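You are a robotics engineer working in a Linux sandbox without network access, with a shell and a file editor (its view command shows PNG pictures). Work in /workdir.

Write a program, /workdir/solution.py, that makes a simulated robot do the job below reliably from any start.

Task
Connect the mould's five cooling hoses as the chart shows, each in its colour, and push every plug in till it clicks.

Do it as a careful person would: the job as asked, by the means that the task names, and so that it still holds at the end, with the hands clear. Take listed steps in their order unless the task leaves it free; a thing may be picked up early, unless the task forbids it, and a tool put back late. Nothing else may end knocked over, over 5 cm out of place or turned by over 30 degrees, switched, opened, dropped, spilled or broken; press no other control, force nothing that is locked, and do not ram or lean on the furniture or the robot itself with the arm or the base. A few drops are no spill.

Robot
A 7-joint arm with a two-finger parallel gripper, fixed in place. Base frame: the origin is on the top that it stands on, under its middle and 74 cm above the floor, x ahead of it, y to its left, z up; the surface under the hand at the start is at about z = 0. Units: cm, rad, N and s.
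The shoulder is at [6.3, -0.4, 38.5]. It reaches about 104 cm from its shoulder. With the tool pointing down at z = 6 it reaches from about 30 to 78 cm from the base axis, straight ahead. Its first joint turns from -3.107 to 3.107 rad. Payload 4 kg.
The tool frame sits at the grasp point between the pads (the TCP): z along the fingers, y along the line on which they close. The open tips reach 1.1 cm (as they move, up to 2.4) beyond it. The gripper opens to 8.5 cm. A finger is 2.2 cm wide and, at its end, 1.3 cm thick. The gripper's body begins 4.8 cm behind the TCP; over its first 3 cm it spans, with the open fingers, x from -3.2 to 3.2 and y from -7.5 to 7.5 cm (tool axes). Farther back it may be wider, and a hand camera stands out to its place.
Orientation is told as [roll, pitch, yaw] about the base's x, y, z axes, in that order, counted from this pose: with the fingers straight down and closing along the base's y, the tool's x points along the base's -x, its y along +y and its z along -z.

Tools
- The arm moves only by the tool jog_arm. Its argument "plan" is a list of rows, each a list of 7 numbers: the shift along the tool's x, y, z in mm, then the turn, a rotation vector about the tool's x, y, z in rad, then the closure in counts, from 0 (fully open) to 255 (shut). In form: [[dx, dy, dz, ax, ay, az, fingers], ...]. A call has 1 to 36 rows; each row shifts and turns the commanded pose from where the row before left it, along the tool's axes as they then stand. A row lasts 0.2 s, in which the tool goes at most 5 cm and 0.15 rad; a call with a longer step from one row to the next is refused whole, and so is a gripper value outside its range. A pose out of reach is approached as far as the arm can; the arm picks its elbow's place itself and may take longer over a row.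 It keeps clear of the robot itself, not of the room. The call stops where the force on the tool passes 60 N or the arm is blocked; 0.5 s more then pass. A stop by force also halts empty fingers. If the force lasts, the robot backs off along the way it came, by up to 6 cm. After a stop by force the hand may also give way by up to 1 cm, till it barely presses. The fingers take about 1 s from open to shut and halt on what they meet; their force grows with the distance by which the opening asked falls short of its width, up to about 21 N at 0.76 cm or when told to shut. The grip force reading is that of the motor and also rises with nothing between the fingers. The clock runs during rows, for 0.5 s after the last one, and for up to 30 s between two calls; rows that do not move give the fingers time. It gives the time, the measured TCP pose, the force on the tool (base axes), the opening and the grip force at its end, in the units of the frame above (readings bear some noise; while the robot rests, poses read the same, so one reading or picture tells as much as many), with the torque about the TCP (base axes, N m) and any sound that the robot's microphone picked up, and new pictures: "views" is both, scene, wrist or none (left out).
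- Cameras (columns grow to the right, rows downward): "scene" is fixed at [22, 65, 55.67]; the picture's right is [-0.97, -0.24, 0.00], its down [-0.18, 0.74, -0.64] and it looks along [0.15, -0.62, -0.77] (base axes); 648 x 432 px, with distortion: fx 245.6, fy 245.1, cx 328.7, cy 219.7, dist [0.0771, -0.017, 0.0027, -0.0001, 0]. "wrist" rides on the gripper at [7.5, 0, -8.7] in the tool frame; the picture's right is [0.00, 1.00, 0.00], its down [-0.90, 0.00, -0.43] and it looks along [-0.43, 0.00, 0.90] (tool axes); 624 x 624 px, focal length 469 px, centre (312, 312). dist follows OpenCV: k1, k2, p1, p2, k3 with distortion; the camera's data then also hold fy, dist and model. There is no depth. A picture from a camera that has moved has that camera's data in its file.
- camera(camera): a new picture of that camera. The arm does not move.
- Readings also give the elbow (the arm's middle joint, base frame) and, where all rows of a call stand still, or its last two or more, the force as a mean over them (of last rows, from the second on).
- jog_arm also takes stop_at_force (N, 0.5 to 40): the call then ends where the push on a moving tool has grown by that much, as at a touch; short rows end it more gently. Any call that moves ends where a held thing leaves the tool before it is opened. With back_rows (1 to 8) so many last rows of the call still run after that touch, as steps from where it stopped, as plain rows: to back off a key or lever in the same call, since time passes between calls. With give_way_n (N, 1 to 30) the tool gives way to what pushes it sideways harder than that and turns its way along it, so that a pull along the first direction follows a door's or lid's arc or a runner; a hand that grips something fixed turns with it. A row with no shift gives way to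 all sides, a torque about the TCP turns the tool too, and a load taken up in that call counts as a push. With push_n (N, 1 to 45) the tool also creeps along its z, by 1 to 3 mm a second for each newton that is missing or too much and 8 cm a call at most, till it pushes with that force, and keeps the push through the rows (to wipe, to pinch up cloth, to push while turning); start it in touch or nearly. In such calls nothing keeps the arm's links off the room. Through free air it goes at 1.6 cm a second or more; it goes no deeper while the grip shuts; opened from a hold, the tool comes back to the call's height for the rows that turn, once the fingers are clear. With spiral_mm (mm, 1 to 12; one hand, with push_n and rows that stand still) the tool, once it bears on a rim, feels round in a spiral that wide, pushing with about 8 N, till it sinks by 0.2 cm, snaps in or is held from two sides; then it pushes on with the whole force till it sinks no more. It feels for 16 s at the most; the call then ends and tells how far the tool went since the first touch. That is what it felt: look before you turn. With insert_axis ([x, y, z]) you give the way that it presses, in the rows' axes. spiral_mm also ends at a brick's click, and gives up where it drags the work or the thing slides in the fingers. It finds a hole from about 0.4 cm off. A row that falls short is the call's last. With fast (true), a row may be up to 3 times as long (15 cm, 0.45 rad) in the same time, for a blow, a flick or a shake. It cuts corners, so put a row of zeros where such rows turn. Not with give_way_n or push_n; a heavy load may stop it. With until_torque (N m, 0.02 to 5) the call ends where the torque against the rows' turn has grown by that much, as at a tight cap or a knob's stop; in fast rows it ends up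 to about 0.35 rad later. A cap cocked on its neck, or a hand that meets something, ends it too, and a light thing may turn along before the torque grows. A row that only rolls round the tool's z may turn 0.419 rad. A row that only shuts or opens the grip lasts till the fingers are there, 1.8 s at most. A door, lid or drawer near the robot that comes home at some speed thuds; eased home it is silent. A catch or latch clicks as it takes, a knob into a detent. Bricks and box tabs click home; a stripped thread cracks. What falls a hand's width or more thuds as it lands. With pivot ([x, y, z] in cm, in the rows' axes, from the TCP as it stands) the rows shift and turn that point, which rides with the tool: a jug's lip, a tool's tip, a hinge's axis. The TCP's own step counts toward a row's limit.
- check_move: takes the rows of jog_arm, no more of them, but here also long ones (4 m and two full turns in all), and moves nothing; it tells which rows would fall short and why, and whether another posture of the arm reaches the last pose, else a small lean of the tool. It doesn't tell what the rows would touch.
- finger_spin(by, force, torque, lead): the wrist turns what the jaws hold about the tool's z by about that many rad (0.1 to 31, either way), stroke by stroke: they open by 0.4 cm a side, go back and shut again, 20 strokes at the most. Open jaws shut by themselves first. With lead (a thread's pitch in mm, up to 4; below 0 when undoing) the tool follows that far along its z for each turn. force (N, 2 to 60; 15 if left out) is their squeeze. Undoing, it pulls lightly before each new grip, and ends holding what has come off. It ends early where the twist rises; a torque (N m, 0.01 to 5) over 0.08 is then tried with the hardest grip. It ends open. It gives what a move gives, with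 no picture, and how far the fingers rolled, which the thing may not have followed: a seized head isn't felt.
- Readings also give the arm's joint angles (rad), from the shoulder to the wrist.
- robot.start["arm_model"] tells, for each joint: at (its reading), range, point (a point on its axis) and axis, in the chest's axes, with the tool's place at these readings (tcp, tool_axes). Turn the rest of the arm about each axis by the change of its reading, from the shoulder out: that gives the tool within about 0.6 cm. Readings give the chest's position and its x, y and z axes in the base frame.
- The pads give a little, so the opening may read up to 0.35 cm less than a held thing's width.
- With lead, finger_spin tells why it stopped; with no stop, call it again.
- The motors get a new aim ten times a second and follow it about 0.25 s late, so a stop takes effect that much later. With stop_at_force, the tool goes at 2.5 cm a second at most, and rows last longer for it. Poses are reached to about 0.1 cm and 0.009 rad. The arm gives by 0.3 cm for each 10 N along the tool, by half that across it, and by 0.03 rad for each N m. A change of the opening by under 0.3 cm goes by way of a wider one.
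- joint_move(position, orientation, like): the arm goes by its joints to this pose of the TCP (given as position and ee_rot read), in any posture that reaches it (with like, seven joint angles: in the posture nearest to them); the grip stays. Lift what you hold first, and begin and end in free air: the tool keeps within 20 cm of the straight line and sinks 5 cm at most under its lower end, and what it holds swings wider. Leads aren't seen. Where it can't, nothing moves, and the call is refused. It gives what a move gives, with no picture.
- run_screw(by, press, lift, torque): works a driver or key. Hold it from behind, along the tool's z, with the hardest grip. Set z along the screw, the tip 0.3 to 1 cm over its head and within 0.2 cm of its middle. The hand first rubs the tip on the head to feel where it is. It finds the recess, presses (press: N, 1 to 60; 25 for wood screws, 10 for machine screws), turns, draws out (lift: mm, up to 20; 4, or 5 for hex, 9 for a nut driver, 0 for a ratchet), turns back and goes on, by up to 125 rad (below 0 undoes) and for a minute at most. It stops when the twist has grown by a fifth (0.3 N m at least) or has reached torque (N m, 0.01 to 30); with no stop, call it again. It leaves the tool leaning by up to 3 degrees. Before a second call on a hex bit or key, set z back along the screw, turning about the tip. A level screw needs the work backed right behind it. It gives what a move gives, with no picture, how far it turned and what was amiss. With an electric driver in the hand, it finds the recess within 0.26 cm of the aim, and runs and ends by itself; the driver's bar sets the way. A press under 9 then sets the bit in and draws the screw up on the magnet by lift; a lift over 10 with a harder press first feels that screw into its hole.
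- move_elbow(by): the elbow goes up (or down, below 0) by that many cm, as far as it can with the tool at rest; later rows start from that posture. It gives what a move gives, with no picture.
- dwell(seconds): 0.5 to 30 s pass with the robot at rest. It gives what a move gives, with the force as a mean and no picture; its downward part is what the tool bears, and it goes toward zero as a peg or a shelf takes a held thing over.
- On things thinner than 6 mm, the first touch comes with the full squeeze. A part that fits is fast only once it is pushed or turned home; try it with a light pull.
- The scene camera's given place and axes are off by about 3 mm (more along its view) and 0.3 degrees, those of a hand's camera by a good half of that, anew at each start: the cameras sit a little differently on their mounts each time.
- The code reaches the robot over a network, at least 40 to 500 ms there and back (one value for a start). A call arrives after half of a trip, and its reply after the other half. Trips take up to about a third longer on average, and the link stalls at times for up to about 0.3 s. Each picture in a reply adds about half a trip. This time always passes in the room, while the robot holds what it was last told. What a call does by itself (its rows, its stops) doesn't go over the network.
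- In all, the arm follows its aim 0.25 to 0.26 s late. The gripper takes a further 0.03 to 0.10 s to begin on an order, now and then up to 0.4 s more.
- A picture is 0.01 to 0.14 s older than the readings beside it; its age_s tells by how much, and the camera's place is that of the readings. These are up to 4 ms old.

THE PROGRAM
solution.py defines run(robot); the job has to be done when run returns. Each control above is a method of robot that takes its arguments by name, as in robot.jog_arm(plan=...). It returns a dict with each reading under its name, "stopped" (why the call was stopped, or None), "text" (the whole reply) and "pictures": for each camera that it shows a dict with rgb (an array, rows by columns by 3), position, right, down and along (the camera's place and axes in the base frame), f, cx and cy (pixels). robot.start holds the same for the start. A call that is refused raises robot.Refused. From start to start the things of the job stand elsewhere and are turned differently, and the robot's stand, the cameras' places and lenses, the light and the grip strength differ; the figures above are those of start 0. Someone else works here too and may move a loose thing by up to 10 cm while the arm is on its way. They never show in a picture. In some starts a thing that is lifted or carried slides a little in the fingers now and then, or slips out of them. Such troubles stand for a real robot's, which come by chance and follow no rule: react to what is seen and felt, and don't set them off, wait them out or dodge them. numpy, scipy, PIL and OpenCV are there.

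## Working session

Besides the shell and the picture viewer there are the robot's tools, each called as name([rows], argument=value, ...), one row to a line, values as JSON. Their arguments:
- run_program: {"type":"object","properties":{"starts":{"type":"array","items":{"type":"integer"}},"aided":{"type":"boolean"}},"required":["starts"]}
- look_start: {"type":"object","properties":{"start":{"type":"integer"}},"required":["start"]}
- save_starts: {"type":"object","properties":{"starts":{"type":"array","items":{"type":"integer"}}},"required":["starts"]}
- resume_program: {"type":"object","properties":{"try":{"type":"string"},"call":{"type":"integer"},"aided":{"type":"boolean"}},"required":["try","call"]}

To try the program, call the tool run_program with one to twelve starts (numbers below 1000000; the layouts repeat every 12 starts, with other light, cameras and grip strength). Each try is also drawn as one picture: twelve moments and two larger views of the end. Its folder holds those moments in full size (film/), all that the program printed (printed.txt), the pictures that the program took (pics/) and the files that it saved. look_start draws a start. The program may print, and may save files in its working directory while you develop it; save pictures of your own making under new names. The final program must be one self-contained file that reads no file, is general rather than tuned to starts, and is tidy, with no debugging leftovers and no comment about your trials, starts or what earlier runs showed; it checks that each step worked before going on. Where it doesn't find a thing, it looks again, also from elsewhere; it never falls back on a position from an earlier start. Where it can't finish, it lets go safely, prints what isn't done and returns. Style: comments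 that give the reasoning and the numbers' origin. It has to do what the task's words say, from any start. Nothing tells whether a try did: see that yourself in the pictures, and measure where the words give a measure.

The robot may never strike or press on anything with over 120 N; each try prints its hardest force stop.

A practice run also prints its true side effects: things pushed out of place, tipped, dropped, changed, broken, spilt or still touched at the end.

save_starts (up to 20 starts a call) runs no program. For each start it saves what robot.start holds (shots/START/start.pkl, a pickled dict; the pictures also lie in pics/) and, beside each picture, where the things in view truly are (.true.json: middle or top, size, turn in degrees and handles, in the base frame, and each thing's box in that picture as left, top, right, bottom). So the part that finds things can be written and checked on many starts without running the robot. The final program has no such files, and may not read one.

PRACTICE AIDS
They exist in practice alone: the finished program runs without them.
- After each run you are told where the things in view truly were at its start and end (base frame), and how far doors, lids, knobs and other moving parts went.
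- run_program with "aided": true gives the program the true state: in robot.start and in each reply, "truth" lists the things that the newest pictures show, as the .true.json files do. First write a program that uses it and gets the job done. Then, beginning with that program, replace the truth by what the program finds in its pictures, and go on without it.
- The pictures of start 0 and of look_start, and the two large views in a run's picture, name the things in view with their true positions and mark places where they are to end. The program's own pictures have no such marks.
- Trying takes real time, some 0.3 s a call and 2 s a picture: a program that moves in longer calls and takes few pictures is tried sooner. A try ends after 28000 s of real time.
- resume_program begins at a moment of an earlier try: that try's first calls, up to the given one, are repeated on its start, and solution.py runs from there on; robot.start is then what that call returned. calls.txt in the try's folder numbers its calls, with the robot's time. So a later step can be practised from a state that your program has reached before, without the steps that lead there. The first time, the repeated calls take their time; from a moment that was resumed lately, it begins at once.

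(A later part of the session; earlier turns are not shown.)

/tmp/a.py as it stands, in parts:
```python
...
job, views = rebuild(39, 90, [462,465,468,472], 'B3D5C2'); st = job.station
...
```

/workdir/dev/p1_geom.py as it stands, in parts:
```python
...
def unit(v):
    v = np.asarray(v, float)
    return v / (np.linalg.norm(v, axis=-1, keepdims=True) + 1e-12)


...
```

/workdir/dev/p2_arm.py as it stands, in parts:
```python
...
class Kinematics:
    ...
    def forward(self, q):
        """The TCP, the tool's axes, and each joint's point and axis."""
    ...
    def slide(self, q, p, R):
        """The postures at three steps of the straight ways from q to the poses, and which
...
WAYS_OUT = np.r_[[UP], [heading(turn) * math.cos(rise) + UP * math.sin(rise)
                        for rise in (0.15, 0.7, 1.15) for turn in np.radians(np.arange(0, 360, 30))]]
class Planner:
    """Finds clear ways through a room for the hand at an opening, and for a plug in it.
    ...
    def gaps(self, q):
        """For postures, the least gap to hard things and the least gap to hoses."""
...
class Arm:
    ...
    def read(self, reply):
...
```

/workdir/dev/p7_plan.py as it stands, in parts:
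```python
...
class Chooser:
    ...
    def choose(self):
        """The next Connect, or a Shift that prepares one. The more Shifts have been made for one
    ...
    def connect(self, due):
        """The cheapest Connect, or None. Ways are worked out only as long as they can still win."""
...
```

```bash
cd /workdir; cat dev/p8_job.py dev/p5_hold.py
```

```text
# ---------------------------------------------------------------- the work

class Job:
    """Carries out the chosen moves and checks each step of them."""

    PATIENCE = 9  # moves in a row that seat no plug
    ON_SLEEVE = (1.25, 1.66)  # a held sleeve reads 1.4 to 1.55 cm; more is the hex or a plug gripped askew

    def __init__(self, robot):
        self.arm = Arm(robot)
        self.station = Station(self.arm)
        self.chooser = Chooser(self.station)
        self.taken = None  # for what is in the fingers: the Pose at which it was taken, and its Planner

    def work(self):
        """Look, choose and move, till the pictures of a last look leave no socket empty."""
        arm, station = self.arm, self.station
        arm.line(arm.p + 8 * UP, step=4)  # well above everything, before the joints are moved
        views = station.find()
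        # The most plugs seated so far, the rounds since, and those in a row that failed or found no move.
        most = idle = troubles = vain = 0
        while idle < self.PATIENCE:
            move = None
            try:
                station.survey(views, widely=troubles > 1)
                if not station.undone():
                    return
                move = self.chooser.choose()
                (self.connect if isinstance(move, Connect) else self.shift)(move)
                troubles = vain = 0
            except (Stuck, arm.robot.Refused) as trouble:
                troubles, vain = troubles + 1, 0 if move else vain + 1
                if vain >= 3:  # three looks in a row have shown nothing to try
                    raise
                if isinstance(trouble, Caught):
                    self.chooser.catches[move.hose.colour] += 1
                print(f"Looking again: {trouble}.")
                log('TROUBLE', trouble); log_scene(self)
                self.let_go()
            idle, most = (0 if len(station.home) > most else idle + 1), max(most, len(station.home))
            views = None
        raise Stuck("the work doesn't get on")

    def grip(self, p, R, slack, openings):
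        """Come in along the fingers to within slack of a pose, shut them, and check what they hold."""
        arm = self.arm
        # A hose that is brushed pushes back with a few newtons; more is something hard.
        arm.line(p - 3 * R[:, 2], R, stop_at_force=12)
        if not arm.stopped:
            arm.line(p, R, step=0.35, rest=1, stop_at_force=8)
        if not arm.stopped and norm(p - arm.p) > 0.07:
            arm.nudge(p - arm.p, stop_at_force=8)
        log('  at grip', arm.R.T @ (arm.p - p), arm.stopped)
        if norm(p - arm.p) > slack:
            raise Stuck("something is in the fingers' way")
        arm.fingers(0)
        log('  opening', arm.opening)
        if not openings[0] < arm.opening < openings[1]:
            raise Stuck("the fingers didn't close on what they were to take")

    def shift(self, move):
        """Take a hose and lay it down elsewhere."""
        arm = self.arm
        log('SHIFT', move.hose.colour)
        self.chooser.misses.append(("shift", move.hold.p))
        arm.fingers(READY)
        arm.travel(way_in(self.station.planner(READY), move.hold))
        self.grip(move.hold.p, move.hold.R, 1.2, (0.5, 1.9))  # the hose reads 0.65 cm, a hex 1.8
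        way = self.chooser.way_over(move, arm.q)
        if not way:
            raise NoWay("there is no clear way for the hose")
        self.carry(move.hose, *way, by_feel=len(move.descent) > 1)
        for pose in move.descent[1:]:
            log_scene(self)
            arm.draw(*pose)
        arm.line(move.drop.p, move.drop.R, step=1.0, stop_at_force=6)
        self.release()
        self.rise()

    def carry(self, hose, planner, lift, find, by_feel=False):
        """Lift what the fingers hold and take it along a Route; always by feel if it was caught before."""
        arm = self.arm
        self.taken = (Pose(arm.p, arm.R, arm.q), planner)
        arm.draw(arm.p + lift)
        return arm.travel(find, by_feel or self.chooser.catches[hose.colour] > 0)

    def release(self):
        """Open a little, so as to catch nothing beside the fingers, and draw them back."""
        arm = self.arm
        self.taken = None
        arm.fingers(READY + 0.5)
        arm.line(arm.p - 7 * arm.R[:, 2])

    def connect(self, move):
        """Take a plug, carry it to its socket and seat it."""
        arm, station, hose, end, name = self.arm, self.station, move.hose, move.end, move.name
        log('CONNECT', hose.colour, end, name, 'price %.1f risk %.1f lean %.0f' % (move.price, move.risk, math.degrees(move.lean)))
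        self.chooser.misses.append(("connect", hose.plugs[end].at(2.7)))
        held = self.take(move)
        carriage = Carriage(station, hose, end, name, held)
        start = carriage.start(arm.q)
        if not start:
            raise NoWay(f"there is no clear way to socket {name}")
        way = self.carry(hose, carriage.planner, start[0], carriage.route).index
        for posture in carriage.legs[way, 1:]:
            arm.read(arm.robot.dwell(seconds=2.0))  # the hanging hose swings to its side
            arm.follow(np.linspace(arm.q, posture, 5))
        outward, fall = -unit(arm.R[:, 2] * [1, 1, 0]), carriage.falls[way]
        log('  side %.0f fall %.0f' % tuple(np.degrees(wrap(bearing(np.array([outward, fall])) - station.yaw))))
        self.seat(self.check_held(held), held, name)
        log_scene(self)
        station.home.add(name)
        self.chooser.misses.clear()
        self.chooser.catches[hose.colour] = min(1, self.chooser.catches[hose.colour])
        plug = seated(hose.colour, name, station.sockets)
        station.hoses.remove(hose)
        station.hoses.append(guessed([hose.plugs[0], plug]) if hose.seated else drooping(plug, fall))
        self.release()
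        # The hose may lie on the hand, which therefore leaves level, and to the side away from it.
        aside = (outward * (fall @ outward) - fall) / max(0.3, norm(np.cross(fall, outward)))
        self.withdraw(10, outward + 0.2 * UP + 0.9 * aside)
        self.rise()
        log_scene(self)

    def rise(self):
        """Take the hand up from among the hoses, by feel. If it is held back it has one on it,
        and goes down again to draw out to the front or to a side first."""
        arm, (along, front, _) = self.arm, self.station.axes.T
        for way in (front, front - 2 * along, front + 2 * along, None):
            low = arm.p
            self.withdraw(22, UP + 0.4 * front, stop_at_force=6)
            log('  leave', self.station.local(low), self.station.local(arm.p), bool(arm.stopped))
            if "force" not in (arm.stopped or ""):
                return
            log('HELD BACK'); log_scene(self)
            arm.line(low)
            if way is not None:
                self.withdraw(12, way, stop_at_force=12)
        raise Stuck("a hose lies on the hand")

    def withdraw(self, length, liked, **options):
        """Move the hand straight by a length, the clearest way near the liked one."""
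        way = self.station.planner(self.arm.opening).way_out(self.arm.q, length, liked)
        if way:
            self.arm.line(self.arm.p + way[0], **options)

    def take(self, move):
        """Measure a plug from two places near it, grip it, and give its pose in the tool's frame."""
        arm, station, (p, R, q), plug = self.arm, self.station, move.hold, move.hose.plugs[move.end]
        roll, back = (grid.ravel() for grid in np.meshgrid([0.45, -0.45, 0.28, -0.28], [9.0, 14.0]))
        rolled = spin(roll[:, None] * plug.axis)
        aside = plug.back + rolled @ (p - plug.back) - back[:, None] * (rolled @ R[:, 2])
        planner, views = station.planner(READY), []
        arm.fingers(READY)
        with contextlib.suppress(NoWay):  # one picture will do, if less well
            arm.travel(lambda start: planner.route(start, aside, rolled @ R, 0.1 * back - 3 * np.abs(roll), q))
            views.append(station.picture())
        arm.travel(way_in(planner, move.hold))
        views.append(station.picture())
        seen = fit_plug(views, plug, FINE)
        log_plug(self, 'close', seen, plug, views)
        # From afar a plug is placed to within 1 cm. One that is much farther off has been moved.
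        if seen.score < 0.4 or seen.apart(plug) > 1.8:
            raise Stuck("the plug isn't where it was")
        # Measured from so near, the plug's place needs less to spare than when the hold was chosen.
        ps, Rs, price, _ = plug_holds(station.room(move.hose, plug.at(2.7)), seen, [move.lean], grace=0.12)
        if not len(ps) or norm(turn_between(R, Rs)).min() > 0.5:
            raise Stuck("the plug lies too tight")
        best = (price + 8 * norm(turn_between(R, Rs))).argmin()
        self.grip(ps[best], Rs[best], 0.6, self.ON_SLEEVE)
        return centred(seen.in_tool(arm.p, arm.R))

    def check_held(self, held):
        """The held plug as it sits now: it may have slid."""
        arm = self.arm
        view = self.station.picture(fingers_hide=False)
        seen = fit_held(view, held.moved(arm.p, arm.R), arm.R)
        log_plug(self, 'held', seen, held.moved(arm.p, arm.R), [view])
        if arm.opening < 1.1 or seen.score < 0.3:
            raise Stuck("the plug has slipped out of the fingers")
        seen = seen.in_tool(arm.p, arm.R)
        # Farther off, the pads would bear on the sleeve's taper or with their edge, and let it pivot.
        if norm(seen.at(2.2) - held.at(2.2)) > 0.65:
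            raise Stuck("the plug has slid in the fingers")
        return seen

    def tip(self, held, name):
        """Where the held plug's tip is, counted from a socket's mouth."""
        return self.arm.p + self.arm.R @ held.at(PLUG_LENGTH) - self.station.sockets[name]

    def push(self, length, force):
        """Straight down, in rows of 1 mm so as to stop gently. Tells whether the catch was heard."""
        arm = self.arm
        arm.line(arm.p - length * UP, step=0.1, stop_at_force=force)
        log('  push', force, self.station.local(arm.p), arm.heard, bool(arm.stopped))
        return "snap" in arm.heard

    def enter(self, seen, proper, name, R):
        """Poke lightly till the tip sinks into the socket. Tells whether it has clicked already."""
        arm, held, inward = self.arm, centred(seen), unit(R[:, 2] * [1, 1, 0])
        arm.line(self.station.sockets[name] + 1.5 * UP - R @ held.at(PLUG_LENGTH), R, step=1.5)
        # The picture and the grip tell the tip's place about equally well, and least well along
        # the fingers. Each poke goes where the bore most likely is, given those that missed.
        spots = np.stack(np.meshgrid(*[np.linspace(-0.8, 0.8, 33)] * 2), -1).reshape(-1, 2)
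        odds = (1 + norm(spots / [0.3, 0.15]) ** 2) ** -2
        middle = R @ (held.at(PLUG_LENGTH) - (seen.at(PLUG_LENGTH) + proper.at(PLUG_LENGTH)) / 2)
        spots = middle * [1, 1, 0] + spots @ np.array([inward, np.cross(UP, inward)])

        def tip():
            return self.tip(held, name)

        def drawn_in(at):  # the socket's lead-in takes a tip that is 0.2 cm off
            return ramp(norm((spots - at[..., None, :])[..., :2]), 0.26, 0.14)

        catchment = drawn_in(spots)
        for _ in range(14):  # so many pokes cover the socket's face
            aim = spots[(catchment @ odds).argmax()] + 0.4 * UP
            if tip()[2] < 0.2:
                arm.line(arm.p + (0.4 - tip()[2]) * UP, R, step=0.6)
            arm.line(arm.p + aim - tip(), R, step=0.6)
            arm.nudge((aim - tip()) * [1, 1, 0])
            clicked = self.push(1.5, 9)
            log('  poke', tip())
            if clicked or tip()[2] < -0.45:  # deeper than the lead-in and the tip's error together
                return clicked
            odds *= 1 - 0.95 * drawn_in(tip())
        raise Stuck(f"the plug didn't find socket {name}")

    def seat(self, seen, proper, name):
        """Push the held plug into its socket till it clicks, and try it.

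        seen is the plug as the last picture shows it in the fingers, proper as they took it."""
        arm, held, inward = self.arm, centred(seen), bearing(self.arm.R[None, :, 2])
        clicked = self.enter(seen, proper, name, stood_up(held, inward)[0])
        # The catch takes at 13 to 17 N. More is no use once the fingers have slid down the plug.
        clicked = clicked or self.push(2.4, 20)
        clicked = clicked or (self.tip(held, name)[2] > -DEPTH - 0.8 and self.push(2.4, 32))
        if not clicked:
            # It jams if it sits askew in the fingers. The socket holds it upright while they take it anew.
            depth, R = min(-self.tip(held, name)[2], 1.0), stood_up(proper, inward)[0]
            arm.fingers(READY)
            p = self.station.sockets[name] - depth * UP - R @ proper.at(PLUG_LENGTH)
            arm.line(p, R, step=0.3, rest=1, stop_at_force=8)
            arm.fingers(0)
            log('  regrip', arm.opening)
            gripped = self.ON_SLEEVE[0] < arm.opening < self.ON_SLEEVE[1]
            if not (gripped and (self.push(2.4, 20) or self.push(2.4, 32))):
                raise Stuck(f"the plug didn't click in socket {name}")
        # A locked plug holds the hand back; a loose one comes out with under 2 N.
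        # The first 1.5 cm may go into easing the push.
        arm.line(arm.p + 3 * UP, step=0.1, stop_at_force=5)
        log('  pull', self.tip(held, name), arm.heard, arm.stopped)
        if not arm.stopped or arm.opening < 1.1:
            raise Stuck(f"the plug isn't locked in socket {name}")
        self.push(1.5, 10)  # back through the catch's play

    def let_go(self):
        """Lay what is held back where it was taken, open the fingers and take the hand away."""
        arm = self.arm
        if self.taken and arm.opening > 0.4:
            (p, R, q), planner = self.taken
            with contextlib.suppress(Stuck):
                if any(norm(arm.p - at) < 5 for at in self.station.sockets.values()):
                    arm.line(arm.p + 3 * UP, step=0.3, stop_at_force=8)  # out of the socket first
                    if arm.stopped:
                        raise Stuck("the plug is held fast")
                if norm(arm.p - p) > 10:
                    arm.travel(lambda start: planner.route(start, p[None] + 8 * UP, R[None], near=q))
                arm.line(p + 0.3 * UP, R, step=1.0, stop_at_force=6)
        self.taken = None
        if arm.closure == 255:
            arm.fingers(READY + 0.5)
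        if arm.p[2] < ARCH_TOP:
            self.withdraw(8, -arm.R[:, 2], stop_at_force=15)
        if arm.p[2] < ARCH_TOP:
            with contextlib.suppress(Stuck):
                self.rise()


def run(robot):
    job = Job(robot)
    try:
        job.work()
    except (Stuck, robot.Refused) as trouble:
        print(f"Giving up: {trouble}.")
        log('GIVING UP', trouble)
        job.let_go()
    for colour, one, other in job.station.undone():
        print(f"Not done: the {colour} hose from {one} to {other}.")
    log('END', sorted(job.station.home), 'cpu %.0f' % time.process_time())

# ---------------------------------------------------------------- ways to hold

# The pads are 2.2 cm wide and end 2.35 cm beyond the TCP when nearly shut. On a leaning
# hand this corner of them is the one that reaches down round a plug.
PAD_CORNER = np.array([-1.1, 0.0, 2.35])
READY = 2.3  # the opening on the way in: 0.4 cm to spare on each side of a sleeve
PLUG_GRIP, HOSE_GRIP = 2 * SLEEVE_RADIUS, 2 * HOSE_RADIUS
LEANS = np.radians([45, 35, 55, 25, 12, 0])  # of the fingers towards the tip, from square on
ROLLS = np.radians(np.r_[0:360:15, -6, 6])  # round the plug, from straight above


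def holds(room, points, axes, leans, rolls, deepest):
    """Tool poses that put the pads on a round thing at one of the points, clear of what it lies on.

    Gives the poses, and for each its point's index, its lean and how far the pads reach
    past the thing's axis."""
    index, lean, roll = (grid.ravel() for grid in np.meshgrid(np.arange(len(points)), leans, rolls))
    axis, cos, sin = axes[index], np.cos(lean)[:, None], np.sin(lean)[:, None]
    below = across(-UP + [1e-3, 0, 0], axis)
    inward = below * np.cos(roll)[:, None] + np.cross(axis, below) * np.sin(roll)[:, None]
    x, z = axis * cos - inward * sin, axis * sin + inward * cos
    R = np.stack([x, np.cross(z, x), z], -1)
    # The pads' other corner may lead by 1.5 cm at most, or it would land on the socket, and
    # where they touch the plug by 0.85 cm, or they would bear on its hex.
    touching = np.minimum(2.2 * cos, 0.75 * cos / np.maximum(sin, 1e-3))
    p = points[index] + axis * np.minimum(0, np.minimum(1.5 - 2.2 * cos, 0.85 - touching)) - R @ PAD_CORNER
    corners = np.array([(x, y * (READY / 2 + 1.3), PAD_CORNER[2]) for x in (-1.1, 1.1) for y in (-1, 1)])
    corners, steep = place(corners, p, R), np.maximum(-inward[:, 2], 1e-3)
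    # The pads stop 0.13 cm short of what is below, since poses are reached to 0.1 cm.
    depth = np.minimum(deepest, (corners[..., 2].min(1) - 0.13) / steep)
    depth += np.minimum(0, room.distance(corners + (inward * depth[:, None])[:, None]).min(1) - 0.13) / steep
    fits = depth > 0.2
    return (p + inward * depth[:, None])[fits], R[fits], index[fits], lean[fits], depth[fits]


def crowding(room, p, R, grace=0.0):
    """A price for what is near the hand as it comes in along its fingers; infinite if it can't.

    grace is taken off the gaps that are needed."""
    fingers = finger_balls(READY)
    between = np.array([(x, y, z, 0.5) for x in (-0.5, 0.5) for y in (-0.6, 0.6) for z in (0.7, 1.7)])
    balls = np.r_[between, fingers, HAND_BALLS]
    pads = balls[:, 3] < 0.7
    centres = place(balls, p[:, None] - np.array([[0.0], [1.2], [3.0], [7.0]]) * R[:, None, :, 2], R[:, None])
    # The pads are placed to a millimetre or two, and are meant to come down to the bench.
    hard = np.minimum(room.distance(centres) + 0.45 * pads, centres[..., 2] + 0.9 * pads)
    hard = (hard - balls[:, 3]).min((1, 2))
    soft = room.hose_gap(centres, balls[:, 3]).min(1)
    # The hand may brush a hose aside, but the pads mustn't land on one or take it in.
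    pinched, brushed = soft[:, pads].min(1), soft[:, ~pads].min(1)
    price = 2 * np.maximum(0, 1.2 - hard) + 4 * np.maximum(0, 0.4 - pinched) + np.maximum(0, 0.8 - brushed)
    return np.where((hard + grace > 0.3) & (pinched + grace > -0.15) & (brushed + grace > -2.0), price, np.inf)


def plug_holds(room, plug, leans=LEANS, rolls=ROLLS, grace=0.0):
    """The clear holds on a plug's sleeve that let it be stood in a socket, the best first."""
    p, R, _, lean, depth = holds(room, plug.at(2.2)[None], plug.axis[None], leans, rolls, 0.7)
    # At 45 degrees the hand clears the bench when taking the plug and the block when seating it.
    price = crowding(room, p, R, grace) + 5 * np.maximum(0, 0.6 - depth) + 2 * np.abs(lean - LEANS[0])
    order = [i for i in np.argsort(price) if price[i] < np.inf and depth[i] + grace > 0.35]
    return p[order], R[order], price[order], lean[order]


def centred(held):
    """A plug in the tool's frame, brought into the plane between the pads as they do."""
    return Plug(held.colour, held.back * [1, 0, 1], held.axis * [1, 0, 1])


def stood_up(held, headings):
    """The tool's axes that point a held plug down, the fingers towards each of the headings."""
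    inward = across(UP, held.axis)
    own = np.column_stack([held.axis, inward, np.cross(held.axis, inward)])
    flat = heading(headings)
    return np.stack([0 * flat - UP, flat, np.cross(-UP, flat)], -1) @ own.T
```

```bash
cd /workdir; cat dev/p6_station.py; cat dev/rp.py dev/cl.sh dev/chk.py; cat /tmp/a.py; ls runs | tail -5; ls runs/039* | head -30
```

```text
# ---------------------------------------------------------------- the station

class Station:
    """The mould and the manifold, found and measured, and the hoses round them as last seen."""

    # Camera places and what they aim at, in the mould's frame: two from the front and two from
    # above. The hoses run along u, so it is this difference that tells their height.
    VIEWS = (((-26, 33, 44), (-20, 8, 6)), ((-27, 3, 55), (-22, 11, 4)),
             ((5, 3, 55), (2, 11, 4)), ((5, 33, 44), (0, 8, 6)))
    MORE_VIEWS = (((22, 16, 48), (14, 6, 4)), ((-10, -10, 54), (-8, -4, 6)), ((-36, 20, 56), (-34, 8, 4)))
    # The bores show dark, and so can be measured, from 15 to 35 degrees off their axis.
    SOCKET_VIEWS = (((0, 17, 38), (-3, 0, 10)), ((-14, 3, 41), (-12, 0, 9)), ((-21, 16, 36), (-22, 0, 8)),
                    ((12, 8, 40), (0, 0, 10)), ((-32, 10, 38), (-22, 0, 8)))
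    # Where to look for the mould: a turn from the hand's first bearing, and a distance within reach.
    LOOKOUTS = ((0, 45), (-0.5, 55), (0.5, 55), (0, 70), (-1, 50), (1, 50), (-1.4, 45), (1.4, 45), (0, 30))

    def __init__(self, arm):
        self.arm = arm
        self.mount = Mount(arm, arm.robot.start["pictures"]["wrist"])
        self.fixed = robot_room()
        self.blocks = Room()  # the big things among those, which hide what lies behind them
        self.origin, self.axes, self.yaw = np.zeros(3), np.eye(3), 0.0
        self.sockets, self.hoses = {}, []
        self.home = set()  # the sockets whose plugs have clicked in
        self.edge = 0.0  # the bench is known to reach this far to the front

    def world(self, uvz):
        return self.origin + np.asarray(uvz, float) @ self.axes.T

    def local(self, points):
        return (points - self.origin) @ self.axes

    def room(self, without=None, near=None):
        """The room with the hoses in it, but for one of them or its part near a point."""
        bodies = [np.zeros((0, 4))]
        for hose in self.hoses:
            body = hose.body()
            if hose is not without:
                bodies.append(body)
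            elif near is not None:
                bodies.append(body[norm(body[:, :3] - near) > 8])
        room = Room(self.fixed.boxes, np.concatenate(bodies))
        for name in self.home:
            room.add(self.sockets[name] + 2 * UP, (0, 0, 1.3), radius=HEX_RADIUS)
        return room

    def planner(self, opening, without=None, held=None, tether=None):
        return Planner(self.arm.kin, self.room(without), self.axes[:, 1], opening, held, tether)

    def picture(self, fingers_hide=True):
        picture = self.arm.robot.camera(camera="wrist")["pictures"]["wrist"]
        view = View(picture, self.mount, self.arm.opening if fingers_hide else None)
        view.hide_behind(self.blocks.boxes)
        return view

    def look(self, eye, target, rolls=None):
        """A picture from near eye, as a list; it is empty if the arm can't get there."""
        outward = unit(eye * [1, 1, 0])
        side = np.cross(UP, outward)
        # The place may be out of reach or too near the robot, so others round it will do, at a price.
        shifts = np.array([0 * UP, 7 * outward, -7 * outward, -14 * outward, 8 * unit(eye - target),
                           11 * side, -11 * side])
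        rolls = np.arange(8) * math.pi / 4 if rolls is None else rolls
        shift, roll = np.repeat(shifts, len(rolls), 0), np.tile(rolls, len(shifts))
        p, R = self.mount.poses(eye + shift, target, heading(self.yaw + roll))
        planner = self.planner(WIDE)
        try:
            self.arm.travel(lambda start: planner.route(start, p, R, 0.03 * norm(shift) ** 2))
        except NoWay:
            log('no way to look from', self.local(eye))
            return []
        # Wide open, the fingers leave most of the picture free. Only up here can they catch no hose.
        if self.arm.opening < WIDE - 0.5:
            self.arm.fingers(WIDE)
        return [self.picture()]

    def sweep(self, places):
        """Pictures from places in the mould's frame, beginning at the nearer end."""
        nearest = min(places, places[::-1], key=lambda order: norm(self.world(order[0][0]) - self.arm.p))
        return [view for eye, target in nearest for view in self.look(self.world(eye), self.world(target))]

    def lookouts(self):
        """The first picture, then others all round. The eye stays high above where the hand began."""
        yield View(self.arm.robot.start["pictures"]["wrist"], self.mount, WIDE)
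        first = bearing(np.array(self.arm.robot.start["position"]))
        for turn, radius in self.LOOKOUTS:
            # The wall's place isn't known yet, so the arm mustn't go round behind its foot.
            self.fixed, self.blocks = robot_room(), Room()
            self.fixed.add(-60 * heading(first), (30, 150, 150), first)
            with contextlib.suppress(Stuck):
                yield from self.look(45 * heading(first + turn / 3) + 66 * UP, radius * heading(first + turn))

    def find(self):
        """Look round till the pattern of the sockets shows and can be measured; give the pictures."""
        for view in self.lookouts():
            pose, score = sight_station(view)
            log('sighting %.2f' % score, np.array(pose))
            if score > 0.61:  # the mould's six sockets alone would fit either way round
                with contextlib.suppress(Stuck):
                    return self.measure(pose)
        raise Stuck("the mould wasn't found")

    def measure(self, mould):
        """From a rough pose of the mould, measure the sockets and the camera's mount; give the pictures."""
        manifold = (*(mould[:2] + MANIFOLD_U * heading(mould[2])[:2]), mould[2])
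        self.furnish(mould, manifold)
        views = self.sweep(self.VIEWS)
        if not views:
            raise NoWay("the arm can't get to where it sees the sockets")
        mould, manifold = sight_block(views, MOULD, mould), sight_block(views, MANIFOLD, manifold)
        for count, (eye, target) in enumerate(self.SOCKET_VIEWS, 1):
            # Different rolls tell the camera's mounting error from the blocks' places.
            views += self.look(self.world(eye), self.world(target), 2.1 * count + np.array([0, 0.7, -0.7]))
            if count >= 3:
                error, *poses, sockets, fitting = calibrate(views, mould, manifold)
                # Six sightings give four times the readings that a block's pose has unknowns.
                if all(sum(name in block for name in fitting) >= 6 for block in (MOULD, MANIFOLD)):
                    self.mount.error, self.sockets = error, sockets
                    self.furnish(*poses)
                    return views
        raise Stuck("the sockets couldn't be measured")

    def furnish(self, mould, manifold):
        """Put the blocks into the room. Their sizes are measured with the hand camera."""
        self.origin, self.yaw, self.axes = np.r_[mould[:2], 0], mould[2], spin(UP * mould[2])
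        room = self.fixed = robot_room()
        room.add(self.world((0.7, 0, 4.15)), (11.7, 5.6, 4.15), self.yaw)
        room.add(np.r_[manifold[:2], 2.9], (5.6, 5.0, 2.9), manifold[2])
        self.blocks = Room(room.boxes[:1] + room.boxes[-2:])
        for u in (-9.9, 11.3):
            room.add(self.world((u, 0, 4.2)), (1.1, 6.6, 4.2), self.yaw)  # the end plates
        room.add(self.world((-11.5, 0, 4.2)), (0.6, 3, 3), self.yaw)  # the locating ring
        room.add(self.world((-2.5, 5.9, 5.5)), (3.5, 0.4, 1.2), self.yaw)  # the latch
        room.add(np.r_[manifold[:2], 0.4], (7.5, 5.6, 0.4), manifold[2])  # the manifold's foot
        for at in {**block_sockets(MOULD, mould), **block_sockets(MANIFOLD, manifold)}.values():
            room.add(at - 2 * UP, (0.4, 0.4, 1.4), self.yaw, radius=0.6)
        # The chart, 42 cm wide and 27 high, stands loose somewhere behind the mould.
        room.add(self.world((15, -25, 14)), (30, 18, 15), self.yaw)
        room.add(self.world((0, -60, 50)), (150, 17, 60), self.yaw)  # the wall

    def undone(self):
        """The chart's lines that still lack a plug."""
        return [line for line in CHART if not self.home.issuperset(line[1:])]

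    def due(self):
        """The hoses that may come next, each with its empty sockets: one that is begun comes first."""
        begun = [line for line in CHART if len(self.home.intersection(line)) == 1]
        stages = ([line for line in stage if self.home.isdisjoint(line)] for stage in STAGES)
        return [(hose, [name for name in names if name not in self.home])
                for colour, *names in begun or next(filter(None, stages), []) for hose in self.hoses
                if hose.colour == colour and hose.seated < 2
                and self.home.intersection(names) == {hose.plugs[0].socket} - {None}]

    def survey(self, views=None, widely=False):
        """Trace all hoses: from more places if one is missing, from nearer if the next isn't plain."""
        views, before = views or self.sweep(self.VIEWS), self.hoses
        if not widely and len(views) > 2:
            self.read(views, before)
        if widely or len(views) <= 2 or len(self.hoses) < len(CHART):
            views += self.sweep(self.MORE_VIEWS)
            if len(views) < 2:
                raise NoWay("the arm can't get to where it sees the hoses")
            self.read(views, before)
        # From either side, a plug shows against the bench rather than against the dark mould.
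        for ways in (((-1, 0.5, 1.2), (1, 0.5, 1.2)), ((0, 1, 1), (0, -0.2, 1))):
            hoses = [hose for hose, _ in self.due()]
            if not hoses or any(hose.plain for hose in hoses):
                break
            hose = min(hoses, key=lambda hose: hose.price)
            spot = hose.line[min(len(hose.line) - 1, round(hose.shown * len(hose.line)) + 3)]
            for way in unit(ways) @ self.axes.T:
                views += self.look(spot + 34 * way, spot)
            self.read(views, before)

    def read(self, views, before):
        """Find the hoses in pictures, and check that no socket has lost its plug."""
        for name in sorted(self.home):
            if sum(find_bore(view, self.sockets[name], 0.3) is not None for view in views) >= 2:
                print(f"Socket {name} is empty again.")
                self.home.remove(name)
        for view in views:
            view.hide_behind(self.blocks.boxes)
            trail_maps(view)
        # The coloured lines that feed the manifold come from the wall, where no loose hose can lie.
        self.hoses = [hose for hose in find_hoses(views, self.blocks, self.sockets, self.home, before)
                      if hose.seated or self.local(hose.line)[:, 1].min() > -22]
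        self.edge = max([self.edge] + [v for hose in self.hoses if hose.plain
                                       for _, v, z in self.local(hose.line) if abs(z) < 1])
        log_hoses(self, views)

    def astray(self, hose):
        """Whether a hose's free part lies over or behind the blocks, whose fronts are at v = 5 to 6."""
        return self.local(hose.spine()[-6 * hose.seated:])[:, 1].min() < 3

    def covered(self, hose):
        """How far along a hose loose ones lie on it. Traced heights are good to about 0.3 cm,
        so a crossing that may be either way counts."""
        line, places = resample(hose.spine(), 0.3), []
        for other in self.hoses:
            if other is not hose and not other.seated and other.price < SURE + 0.1:
                points = resample(other.spine(), 0.3)
                apart, index = cKDTree(line[:, :2]).query(points[:, :2])
                places += list(0.3 * index[(apart < 0.4) & (points[:, 2] - line[index, 2] > -0.2)])
        return places

    def tidy(self, hose):
        """Whether a hose is plainly seen, stretched out, in front of the blocks and under no other."""
        return hose.plain and not (hose.curled or self.astray(hose) or self.covered(hose))
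# rp.py run start first_ids survey_ids home : rebuild a survey and the choice from a try's pictures (no log needed)
exec(open('/workdir/dev/fake.py').read())
import sys
def rebuild(run, n, ids, home, first=None):
    d = run_dir(run, n); s = dict(start_dict(n))
    files = sorted(glob.glob(d + '/pics/*wrist.png'), key=lambda f: int(os.path.basename(f).split('_')[0]))
    num = dict(zip([0] + [int(l.split()[0]) for l in open(d + '/calls.txt') if 'camera' in l], files))
    rb = Fake(s, s['joint angles']); job = Job(rb); st = job.station
    V = lambda i: View(loadpic(num[i]), st.mount, 8.5)
    early = first or list(num)[1:8]
    pose = max((sight_station(V(i)) for i in [0] + early[:3]), key=lambda x: x[1])[0]
    man = (*(pose[:2] + MANIFOLD_U * heading(pose[2])[:2]), pose[2]); st.furnish(pose, man)
    views = [V(i) for i in early]
    for v in views: v.hide_behind(st.blocks.boxes)
    error, *poses, sockets, fitting = calibrate(views, sight_block(views, MOULD, pose), sight_block(views, MANIFOLD, man))
    st.mount.error, st.sockets = error, sockets; st.furnish(*poses)
    st.read(views, []); st.home = set(home); views = [V(i) for i in ids]
    st.read(views, [])
    pic = loadpic(num[ids[-1]]); ax = np.column_stack([pic['right'], pic['down'], pic['along']]); R = Rotation.from_matrix(ax @ st.mount.axes.T).as_matrix()
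    q = st.arm.kin.postures((pic['position'] - R @ st.mount.place)[None], R[None])[0]
    if len(q): rb.q = q[st.arm.kin.strain(q).argmin()]; job.arm.read(rb.reply())
    return job, views
def overlay(job, views, name='a.png', size=480, cols=4):
    ims = []
    for v in views:
        im = (np.clip(v.rgb, 0, 1) * 255).astype(np.uint8).copy()
        for i, h in enumerate(job.station.hoses):
            col = [(0, 255, 0), (255, 255, 0), (255, 0, 255), (0, 255, 255), (255, 255, 255)][i % 5]
            cv2.polylines(im, [np.int32(v.project(h.line) * 8)], False, col, 1, cv2.LINE_AA, 3)
        ims.append(cv2.resize(im, (size, size), interpolation=cv2.INTER_AREA))
    save(name, ims, cols)
DEBUG['t'] = 0
if len(sys.argv) > 3:
    job, views = rebuild(int(sys.argv[1]), int(sys.argv[2]), [int(x) for x in sys.argv[3].split(',')], sys.argv[4] if len(sys.argv) > 4 else '')
    overlay(job, views); st = job.station
    print('edge', st.edge, [(h.colour, np.round(st.covered(h), 0)) for h in st.hoses])
    move = job.chooser.choose(); print(type(move).__name__, move.hose.colour, st.local(move.hold.p))
python3 - $1 $2 <<'P'
import sys
L=[l.split() for l in open('/workdir/runs/%s_start%s/calls.txt'%tuple(sys.argv[1:3]))]
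print(''.join((f" {l[0]}@{float(l[1]):.0f} " if l[3]=='camera' else l[3][0] if l[3]!='jog_arm' else '.') for l in L))
P
# chk.py : lines "start colour x y z x y z ..." on stdin; names the sockets of each hose from the true plug middles
import sys, numpy as np
P = {"5": (-5.5, -2.8, 11.6), "3": (0.5, -2.8, 11.6), "2": (5.5, -2.8, 11.6), "6": (-5.5, 2.8, 11.6), "4": (0.5, 2.8, 11.6), "1": (5.5, 2.8, 11.6),
     "D": (-27.8, -2.8, 9.1), "B": (-22.2, -2.8, 9.1), "C": (-27.8, 2.8, 9.1), "A": (-22.2, 2.8, 9.1)}
N = list(P); Q = np.array([P[n] for n in N])
for l in sys.stdin:
    w = l.split(); cols = w[1::7]; X = np.array([[float(v) for v in w[2 + 7 * i:8 + 7 * i]] for i in range(5)]).reshape(10, 3)
    best = None
    for a in np.radians(np.arange(0, 360, .25)):
        R = np.array([[np.cos(a), -np.sin(a), 0], [np.sin(a), np.cos(a), 0], [0, 0, 1]]); Y = Q @ R.T; Y[:, :2] += X[:, :2].mean(0) - Y[:, :2].mean(0)
        d = np.linalg.norm(X[:, None] - Y, axis=-1); e = d.min(1).max()
        if best is None or e < best[0]: best = (e, d.argmin(1))
    got = sorted(c + ':' + ''.join(sorted(N[k] for k in best[1][2 * i:2 * i + 2])) for i, c in enumerate(cols))
    print(w[0], 'worst %.2f' % best[0], got, 'OK' if got == sorted(['b:3B', 'r:5D', 'r:2C', 'b:6A', 'k:14']) and best[0] < .3 else 'NO')
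import sys; sys.argv = sys.argv[:1]
exec(open('/workdir/dev/rp.py').read())
job, views = rebuild(39, 90, [462,465,468,472], 'B3D5C2'); st = job.station
Station.picture = lambda s, **k: None
fit_plug = lambda v, p, st: Plug(p.colour, p.back, p.axis, .9)
Job.check_held = lambda s, h: h
def seat(s, h, p, n):
    R = stood_up(h, bearing(s.arm.R[None, :, 2]))[0]; s.arm.line(st.sockets[n] - DEPTH * UP - R @ h.at(PLUG_LENGTH), R); s.arm.robot.trail.clear(); s.arm.robot.trail.append(s.arm.q)
Job.seat = seat
log_plug = lambda *a: None
move = job.chooser.choose(); job.connect(move)
for h in st.hoses:
    pl = Planner(st.arm.kin, Room(st.fixed.boxes, h.body()), st.axes[:, 1], 2.8)
    print(h.colour, h.plugs[0].socket, pl.gaps(np.array(job.arm.robot.trail))[1].round(1))
print(st.local(st.arm.kin.forward(np.array(job.arm.robot.trail))[0]).round(0).tolist())
039_start91
039_start92
039_start93
039_start94
039_start95
runs/039_start84:
calls.txt
film
film.png
pics
printed.txt
solution.py

runs/039_start85:
calls.txt
film
film.png
pics
printed.txt
solution.py

runs/039_start86:
calls.txt
film
film.png
pics
printed.txt
solution.py

runs/039_start87:
calls.txt
film
film.png
pics
printed.txt
```

```bash
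cd /workdir; export OMP_NUM_THREADS=1; cat dev/fake.py; cat dev/t8.py; cat dev/mk.sh; cat dev/ed.py; time python3 /tmp/a.py 2>&1 | tail -30
```

```text
exec(open('/workdir/dev/off.py').read())
import traceback
class Fake:
    class Refused(Exception): pass
    def __init__(s, start, q):
        s.start = start; s.kin = Kinematics(start); s.q = np.array(q); s.op = 8.5; s.trail = []; s.n = 0
    def reply(s, **k):
        p, R = s.kin.forward(s.q)[:2]; s.n += 1
        return {'position': p, 'ee_rot': Rotation.from_matrix(R @ FINGERS_DOWN).as_euler('xyz'), 'joint angles': s.q, 'opening': s.op, 'wrist_force': [0, 0, 0], 'stopped': None, 'time': 0, **k}
    def joint_move(s, position, orientation, like):
        R = Rotation.from_euler('xyz', orientation).as_matrix() @ FINGERS_DOWN
        q = s.kin.solve(np.array([position]), R[None], np.array([like]), 10)[0][0]
        s.trail += list(np.linspace(s.q, q, 8)); s.q = q; return s.reply()
    def dwell(s, seconds): return s.reply()
    def jog_arm(s, plan, **o):
        p, R = s.kin.forward(s.q)[:2]
        for r in plan:
            p = p + R @ np.array(r[:3]) / 10; R = R @ spin(r[3:6]); s.q = s.kin.solve(p[None], R[None], s.q[None], 6)[0][0]; s.trail.append(s.q)
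        s.op = max(1.47, 8.55 * (1 - plan[-1][6] / 255)); return s.reply()
def run_dir(run, n): return '/workdir/runs/%03d_start%d' % (run, n)
def start_dict(n):
    return pickle.load(open(f'/workdir/shots/{n if os.path.exists(f"/workdir/shots/{n}") else n % 12}/start.pkl', 'rb'))
def job_at(run, n, k):
    d = pickle.load(open(run_dir(run, n) + '/survey%02d.pkl' % k, 'rb'))
    rb = Fake(start_dict(n), d['q']); job = Job(rb); st = job.station; job.arm.read(rb.reply())
    S = d['sockets']; o, ax, yaw = d['frame']; m = np.mean([S[x] for x in 'ABCD'], 0); e = S['A'] - S['C'] + S['B'] - S['D']
    st.furnish(np.r_[o[:2], yaw], np.r_[m[:2], math.atan2(e[1], e[0])]); st.sockets = S; st.mount.error = d['error']
    st.hoses = [Hose(h[0], [Plug(**p) for p in h[1]], *h[2:]) for h in d['hoses']]
    name = None
    for l in open(run_dir(run, n) + '/log.txt'):
        if l.startswith('CONNECT'): name = l.split()[3]
        if l.startswith(('  push', '  poke')) and 'snap' in l: st.home.add(name)
        if l.startswith('survey %d ' % k): break
    st.home = d.get('home', st.home); st.edge = d.get('edge', 26.5); job.d = d
    return job
_pics = {}
def views_at(run, n, d, mount, blocks, opening=8.5, after=0):
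    if (run, n) not in _pics:
        fs = sorted(glob.glob(run_dir(run, n) + '/pics/*wrist.json'), key=lambda f: int(os.path.basename(f).split('_')[0]))
        _pics[run, n] = fs, np.array([json.load(open(f))['position'] for f in fs]), np.array([json.load(open(f)).get('age_s', 0) for f in fs])
    fs, P, A = _pics[run, n]; out = []
    for k, e in enumerate(d['eyes']):
        far = norm(P - e[:3]) + (np.abs(A - d['ages'][k]) if d.get('ages') and d['ages'][k] is not None else 0)
        i = far.argmin(); v = View(loadpic(fs[i]), mount, opening); v.hide_behind(blocks); v.file = fs[i]; out.append(v)
    return out
exec(open('/workdir/dev/fake.py').read())
import sys
Station.picture = lambda s, **k: None
fit_plug = lambda v, p, st: Plug(p.colour, p.back, p.axis, .9)
Job.check_held = lambda s, h: h
Job.seat = lambda s, h, p, n: None
log_plug = lambda *a: None
_log = log; V = '-v' in sys.argv; args = [a for a in sys.argv[1:] if a != '-v']
log = lambda *a: None if str(a[0]).startswith(('  at', '  open') + (() if V else ('  prove',))) else _log(*a, '|') if V else print(*a, end=' | ')
cases = [tuple(map(int, a.split(','))) for a in args]
for run, n, k in cases:
    job = job_at(run, n, k); st = job.station; print(run, n, k, ''.join(sorted(st.home)), end=' : '); t = time.process_time()
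    try:
        move = job.chooser.choose(); t1 = time.process_time() - t; (job.connect if isinstance(move, Connect) else job.shift)(move)
        print('ok %.1fs' % t1, job.arm.robot.n, 'calls')
    except Stuck as e:
        tb = traceback.extract_tb(e.__traceback__); print('FAIL', e, [(f.name, f.lineno) for f in tb][1:], '%.1fs' % (time.process_time() - t))
cd /workdir/dev; cat p1_geom.py dbg.py p[2-9]*.py > ../solution.py; python3 -m py_compile ../solution.py
def sub(f, a, b):
    s = open(f).read(); assert s.count(a) == 1, (f, a[:60], s.count(a)); open(f, 'w').write(s.replace(a, b))
def cut(f, a, b, new):
    """replace from the start of a up to (not including) b"""
    s = open(f).read(); assert s.count(a) == 1, (f, a[:60], s.count(a)); i = s.index(a); j = s.index(b, i + 1) if b else len(s); open(f, 'w').write(s[:i] + new + s[j:])
calibrate 41 41 rms 0.17 err [-0.01  0.07 -0.34] [-2.16  1.39  1.3 ] dz 0.02
survey 1 7 views t 0 cpu 9
    red 0.13 [21 15  1] 0.91 [-34  11   1] 0.91 top 1
    red 0.16 [12 21  1] 0.84 [-43  21   1] 0.76 top 1
    blue 0.19 [-36  17   1] 0.82 [10 17  1] 0.84 top 1
    blue 0.15 [-34  23   1] 0.82 [13 25  1] 0.88 top 1
    black 0.23 [-24  18   1] 0.72 [ 5 10  1] 0.81 top 1
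survey 2 4 views t 0 cpu 12
    red 0.44 D 5 top 34
    red 0.33 2 C top 27
    blue 0.34 3 B top 26
    blue 0.15 [21 14  1] 0.84 [-26  12   1] 0.87 top 1
    black 0.20 [-27  17   1] 0.77 [ 4 18  1] 0.82 top 1
  prove black 0 1 least 2.2 risk 0.5 total 2.2
CONNECT black 0 1 price 2.2 risk 0.5 lean 45
  at grip [ 0.  0. -0.] None
  opening 1.47
  side 135 fall 52
  leave [-1.86 -1.94 19.5 ] [ 6.81  0.4  39.59] False
red D [ 3.   3.   3.   3.   3.   3.   3.   3.   3.   1.8  0.1 -1.4 -1.1 -1.   0.1  1.6  3.   3.   3.   3.   3.   3.   3. ]
red 2 [ 3.   3.   3.   3.   3.   3.   3.   3.   3.   2.4  1.3 -0.3 -0.8 -1.  -1.5  0.3  2.   3.   3.   3.   3.   3.   3. ]
blue 3 [ 3.   3.   3.   3.   3.   3.   3.   3.   2.1  0.9  0.5  0.5 -0.7 -0.1  1.8  3.   3.   3.   3.   3.   3.   3.   3. ]
blue None [3. 3. 3. 3. 3. 3. 3. 3. 3. 3. 3. 3. 3. 3. 3. 3. 3. 3. 3. 3. 3. 3. 3.]
black 1 [0.6 0.6 1.1 2.3 3.  3.  3.  2.7 2.8 3.  3.  3.  3.  3.  3.  3.  3.  3.  3.  3.  3.  3.  3. ]
[[4.0, 4.0, 13.0], [4.0, 4.0, 13.0], [3.0, 5.0, 14.0], [2.0, 6.0, 16.0], [2.0, 7.0, 17.0], [1.0, 8.0, 18.0], [0.0, 6.0, 18.0], [-0.0, 4.0, 19.0], [-1.0, 3.0, 19.0], [-1.0, 1.0, 19.0], [-1.0, -0.0, 19.0], [-2.0, -2.0, 20.0], [-1.0, -2.0, 21.0], [-0.0, -2.0, 23.0], [1.0, -1.0, 25.0], [1.0, -1.0, 27.0], [2.0, -1.0, 29.0], [3.0, -1.0, 30.0], [4.0, -0.0, 32.0], [4.0, -0.0, 34.0], [5.0, -0.0, 36.0], [6.0, 0.0, 38.0], [7.0, 0.0, 40.0]]
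real	0m16.050s
user	0m15.659s
sys	0m0.454s
```

```bash
cd /workdir; export OMP_NUM_THREADS=1; cat > /tmp/b.py <<'E'
src = open('/tmp/a.py').read()
head, tail = src.split("move = job.chooser.choose(); job.connect(move)")
exec(head)
move = job.chooser.choose()
old = Planner.way_out
def way_out(self, q, length, liked):
    p, R = self.kin.forward(q)[:2]
    steps, good = self.kin.slide(q, p + length * WAYS_OUT, R)
    hard, soft = self.gaps(steps)
    if not self.held:
        print('len', length, 'liked', (unit(liked) @ st.axes).round(2), 'q', q.round(2), 'p', p.round(0), 'gaps', self.gaps(q))
        for w, g, h, s in zip(WAYS_OUT, good, hard, soft):
            if length == 10: print((w @ st.axes).round(2), g, h.round(1), s.round(1), round(4 * w @ unit(liked), 1))
    return old(self, q, length, liked)
Planner.way_out = way_out
job.connect(move)
print(st.origin, st.yaw)
E
python3 /tmp/b.py 2>&1 | tail -48
```

```text
    blue 0.15 [21 14  1] 0.84 [-26  12   1] 0.87 top 1
    black 0.20 [-27  17   1] 0.77 [ 4 18  1] 0.82 top 1
  prove black 0 1 least 2.2 risk 0.5 total 2.2
CONNECT black 0 1 price 2.2 risk 0.5 lean 45
  at grip [ 0.  0. -0.] None
  opening 1.47
  side 135 fall 52
len 10 liked [-0.99  0.05  0.15] q [ 1.42  0.82 -0.05  1.82  1.23  0.88  0.68] p [33. 46. 18.] gaps (np.float64(1.679056167602539), np.float64(3.0))
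[0. 0. 1.] True [0.9 0.4 0.2] [3. 3. 3.] 0.6
[ 0.7  -0.7   0.15] True [2.7 2.8 3.2] [ 1.1 -0.9  0.2] -2.8
[ 0.96 -0.25  0.15] True [2.9 2.5 4.3] [ 1.4 -0.8 -0.3] -3.7
[0.95 0.26 0.15] True [2.8 3.9 5.2] [ 2.3 -0.1 -0.5] -3.6
[0.7  0.7  0.15] True [2.3 3.  3.9] [3. 3. 3.] -2.5
[0.25 0.96 0.15] True [1.6 1.7 1.9] [3. 3. 3.] -0.7
[-0.26  0.95  0.15] True [ 0.9  0.3 -0.3] [3. 3. 3.] 1.3
[-0.7   0.7   0.15] True [ 0.4 -0.8 -2. ] [3. 3. 3.] 3.0
[-0.96  0.25  0.15] True [ 0.2 -1.2 -2.6] [3. 3. 3.] 3.9
[-0.95 -0.26  0.15] True [ 0.4 -0.8 -1.9] [3. 3. 3.] 3.8
[-0.7  -0.7   0.15] True [ 0.9  0.3 -0.2] [3.  2.7 0.4] 2.7
[-0.25 -0.96  0.15] True [1.6 1.6 1.9] [ 2.7  0.9 -1.4] 0.9
[ 0.26 -0.95  0.15] True [2.3 2.5 1.9] [ 1.2  0.7 -0.6] -1.1
[ 0.54 -0.54  0.64] True [2.1 2.6 3.2] [1.3 0.4 3. ] -1.9
[ 0.74 -0.2   0.64] True [2.2 2.8 3.5] [1.5 0.5 2.6] -2.6
[0.74 0.2  0.64] True [2.1 2.5 3.1] [2.3 2.  2.6] -2.5
[0.54 0.54 0.64] True [1.7 1.8 1.9] [3. 3. 3.] -1.6
[0.2  0.74 0.64] True [1.2 0.7 0.4] [3. 3. 3.] -0.2
[-0.2   0.74  0.64] True [ 0.6 -0.3 -1.1] [3. 3. 3.] 1.3
[-0.54  0.54  0.64] True [ 0.3 -1.  -2.1] [3. 3. 3.] 2.6
[-0.74  0.2   0.64] True [ 0.1 -1.2 -2.3] [3. 3. 3.] 3.3
[-0.74 -0.2   0.64] True [ 0.3 -0.8 -1.5] [3. 3. 3.] 3.3
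[-0.54 -0.54  0.64] True [ 0.7  0.  -0.3] [3.  3.  1.3] 2.4
[-0.2  -0.74  0.64] True [1.2 1.  1.1] [ 3.   2.1 -0.6] 1.0
[ 0.2  -0.74  0.64] True [1.7 2.  2.4] [ 1.9  1.8 -0. ] -0.6
[ 0.29 -0.29  0.91] True [1.5 1.5 1.6] [2.6 3.  3. ] -0.7
[ 0.39 -0.11  0.91] True [1.5 1.5 1.7] [2.7 3.  3. ] -1.0
[0.39 0.11 0.91] True [1.4 1.4 1.4] [3. 3. 3.] -1.0
[0.29 0.29 0.91] True [1.2 0.9 0.7] [3. 3. 3.] -0.5
[0.11 0.39 0.91] True [ 1.   0.4 -0. ] [3. 3. 3.] 0.2
[-0.11  0.39  0.91] True [ 0.7 -0.1 -0.7] [3. 3. 3.] 1.0
[-0.29  0.29  0.91] True [ 0.5 -0.4 -1.2] [3. 3. 3.] 1.7
[-0.39  0.11  0.91] True [ 0.4 -0.5 -1.1] [3. 3. 3.] 2.1
[-0.39 -0.11  0.91] True [ 0.5 -0.3 -0.7] [3. 3. 3.] 2.1
[-0.29 -0.29  0.91] True [ 0.7  0.2 -0.1] [3. 3. 3.] 1.6
[-0.11 -0.39  0.91] True [1.  0.7 0.6] [3.  3.  2.7] 0.9
[ 0.11 -0.39  0.91] True [1.3 1.2 1.2] [2.9 3.  3. ] 0.0
len 22 liked [-0.    0.37  0.93] q [1.32 0.7  0.03 2.07 1.45 0.73 0.54] p [38. 37. 20.] gaps (np.float64(1.8585380554199218), np.float64(-1.3708116091892082))
  leave [-1.86 -1.94 19.5 ] [ 6.81  0.4  39.59] False
[38.25 39.65  0.  ] 0.7841334575506154
```

```bash
cd /workdir; export OMP_NUM_THREADS=1; sh dev/cl.sh 039 84 | cut -c1-1500; cat runs/039_start84/printed.txt | head; python3 dev/rp.py 39 84 150,153,157,162 B3 2>&1 | tail -12
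```

```text
.jjj 5@9 j 7@13 j 9@16 jj 12@21 jj 15@26 jjj 19@34 j 21@40 jjjjj 27@52 j 29@56 .jjjjjj......j.j.j.j.j.j.j.j......j. 66@183 jj 69@187 jjj 73@197 jjjj 78@206 .jjj 83@233 j 85@235 .....jjjj 95@257 ...........j. 109@292 jj 112@297 jj 115@302 jjj 119@310 .jjj 124@325 jj 127@329 .....jjj 136@348 ...........j. 150@383 jj 153@387 jjj 157@397 jjjj 162@405 .jjj......j.j.j.j.j.j.j.j......jj. 197@530 jj 200@534 jjj 204@544 jjjj 209@552 jjjj 214@567 jjj 218@574 jjj 222@582 .jjjjjjj 231@608 j 233@611 .....jjjj 243@632 ...........jj. 258@666 jjj 262@676 jj 265@681 jjj 269@689 j 271@697 jjj 275@703 jj 278@710 .jjjjj 285@729 jj 288@733 ....jjjj 297@752 ...........j. 311@786 jj 314@790 jjj 318@800 jjjj 323@809 jjjj 328@823 jjj 332@830 jjj 336@838 .jj 340@848 jjj 344@853 .....jjjj 354@872 ...........jjj. 370@910 jj 373@914 jjj 377@924 jj 380@930 jjjj 385@943 jjj 389@950 jjj 393@958 .jjj 398@971 j 400@974 .....jjjj 410@994 ......jjjj....jj. 428@1044 jj 431@1049 jj 434@1054 jjj 438@1062 j 440@1069 jjj 444@1075 jj 447@1082 .jjjjjjj 456@1102 j 458@1105 .....jjjjj 469@1128 ...........j. 483@1162 jj 486@1168 jj 489@1172 jjj 493@1180 j 495@1187 jjj 499@1193 jj 502@1200 .jjjj.....j....jj. 521@1248 jj 524@1255 jj 527@1261 jj 530@1265 j 532@1270 jjj 536@1276 jj 539@1282 .jjjjj 546@1304 j 548@1306 .....jjjdj 559@1329 ...........j. 573@1365 jj 576@1369 jjj 580@1379 jjjj 585@1388 jjjj 590@1402 jjj 594@1409 jjj 598@1417 .jjj 603@1429 j 605@1432 .....j 612@1446 ...........j. 626@1481 jj 629@1486 jj 632@1491 j
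Looking again: the plug isn't locked in socket C.
Looking again: the next hose isn't to be seen.
Looking again: the next hose isn't to be seen.
Giving up: the next hose isn't to be seen.
Not done: the blue hose from A to 6.
    blue 0.17 [12 26  1] 0.87 [-34  17   1] 0.77 top 2
    black 0.22 [-29   9   1] 0.76 [2 8 1] 0.67 top 1
survey 2 4 views t 0 cpu 12
    red 0.36 shown 0.97 [12 22  1] 0.94 [-43  26   1] 0.00 top 1
    red 0.17 [18  7  1] 0.84 [-36  13   1] 0.79 top 1
    blue 0.24 B 3 top 27
    blue 0.15 [12 28  1] 0.90 [-35  21   1] 0.84 top 1
    black 0.22 [-29   9   1] 0.77 [2 8 1] 0.71 top 1
edge 28.006615151891793 [('red', array([34., 34., 34., 35., 35., 35.])), ('red', array([], dtype=float64)), ('blue', array([], dtype=float64)), ('blue', array([], dtype=float64)), ('black', array([], dtype=float64))]
  prove red 0 5 least 7.0 risk 1.4 total 7.1
  shift red price 0.3 0.6 turn 2 rise 5 [ 4.35 22.45  2.72] -> [ 2.45 20.    3.09] haul 5 [-39.5   0.   47.5] extra 0.0 tilt 0.00
Shift red [ 4.35 22.45  2.72]
```

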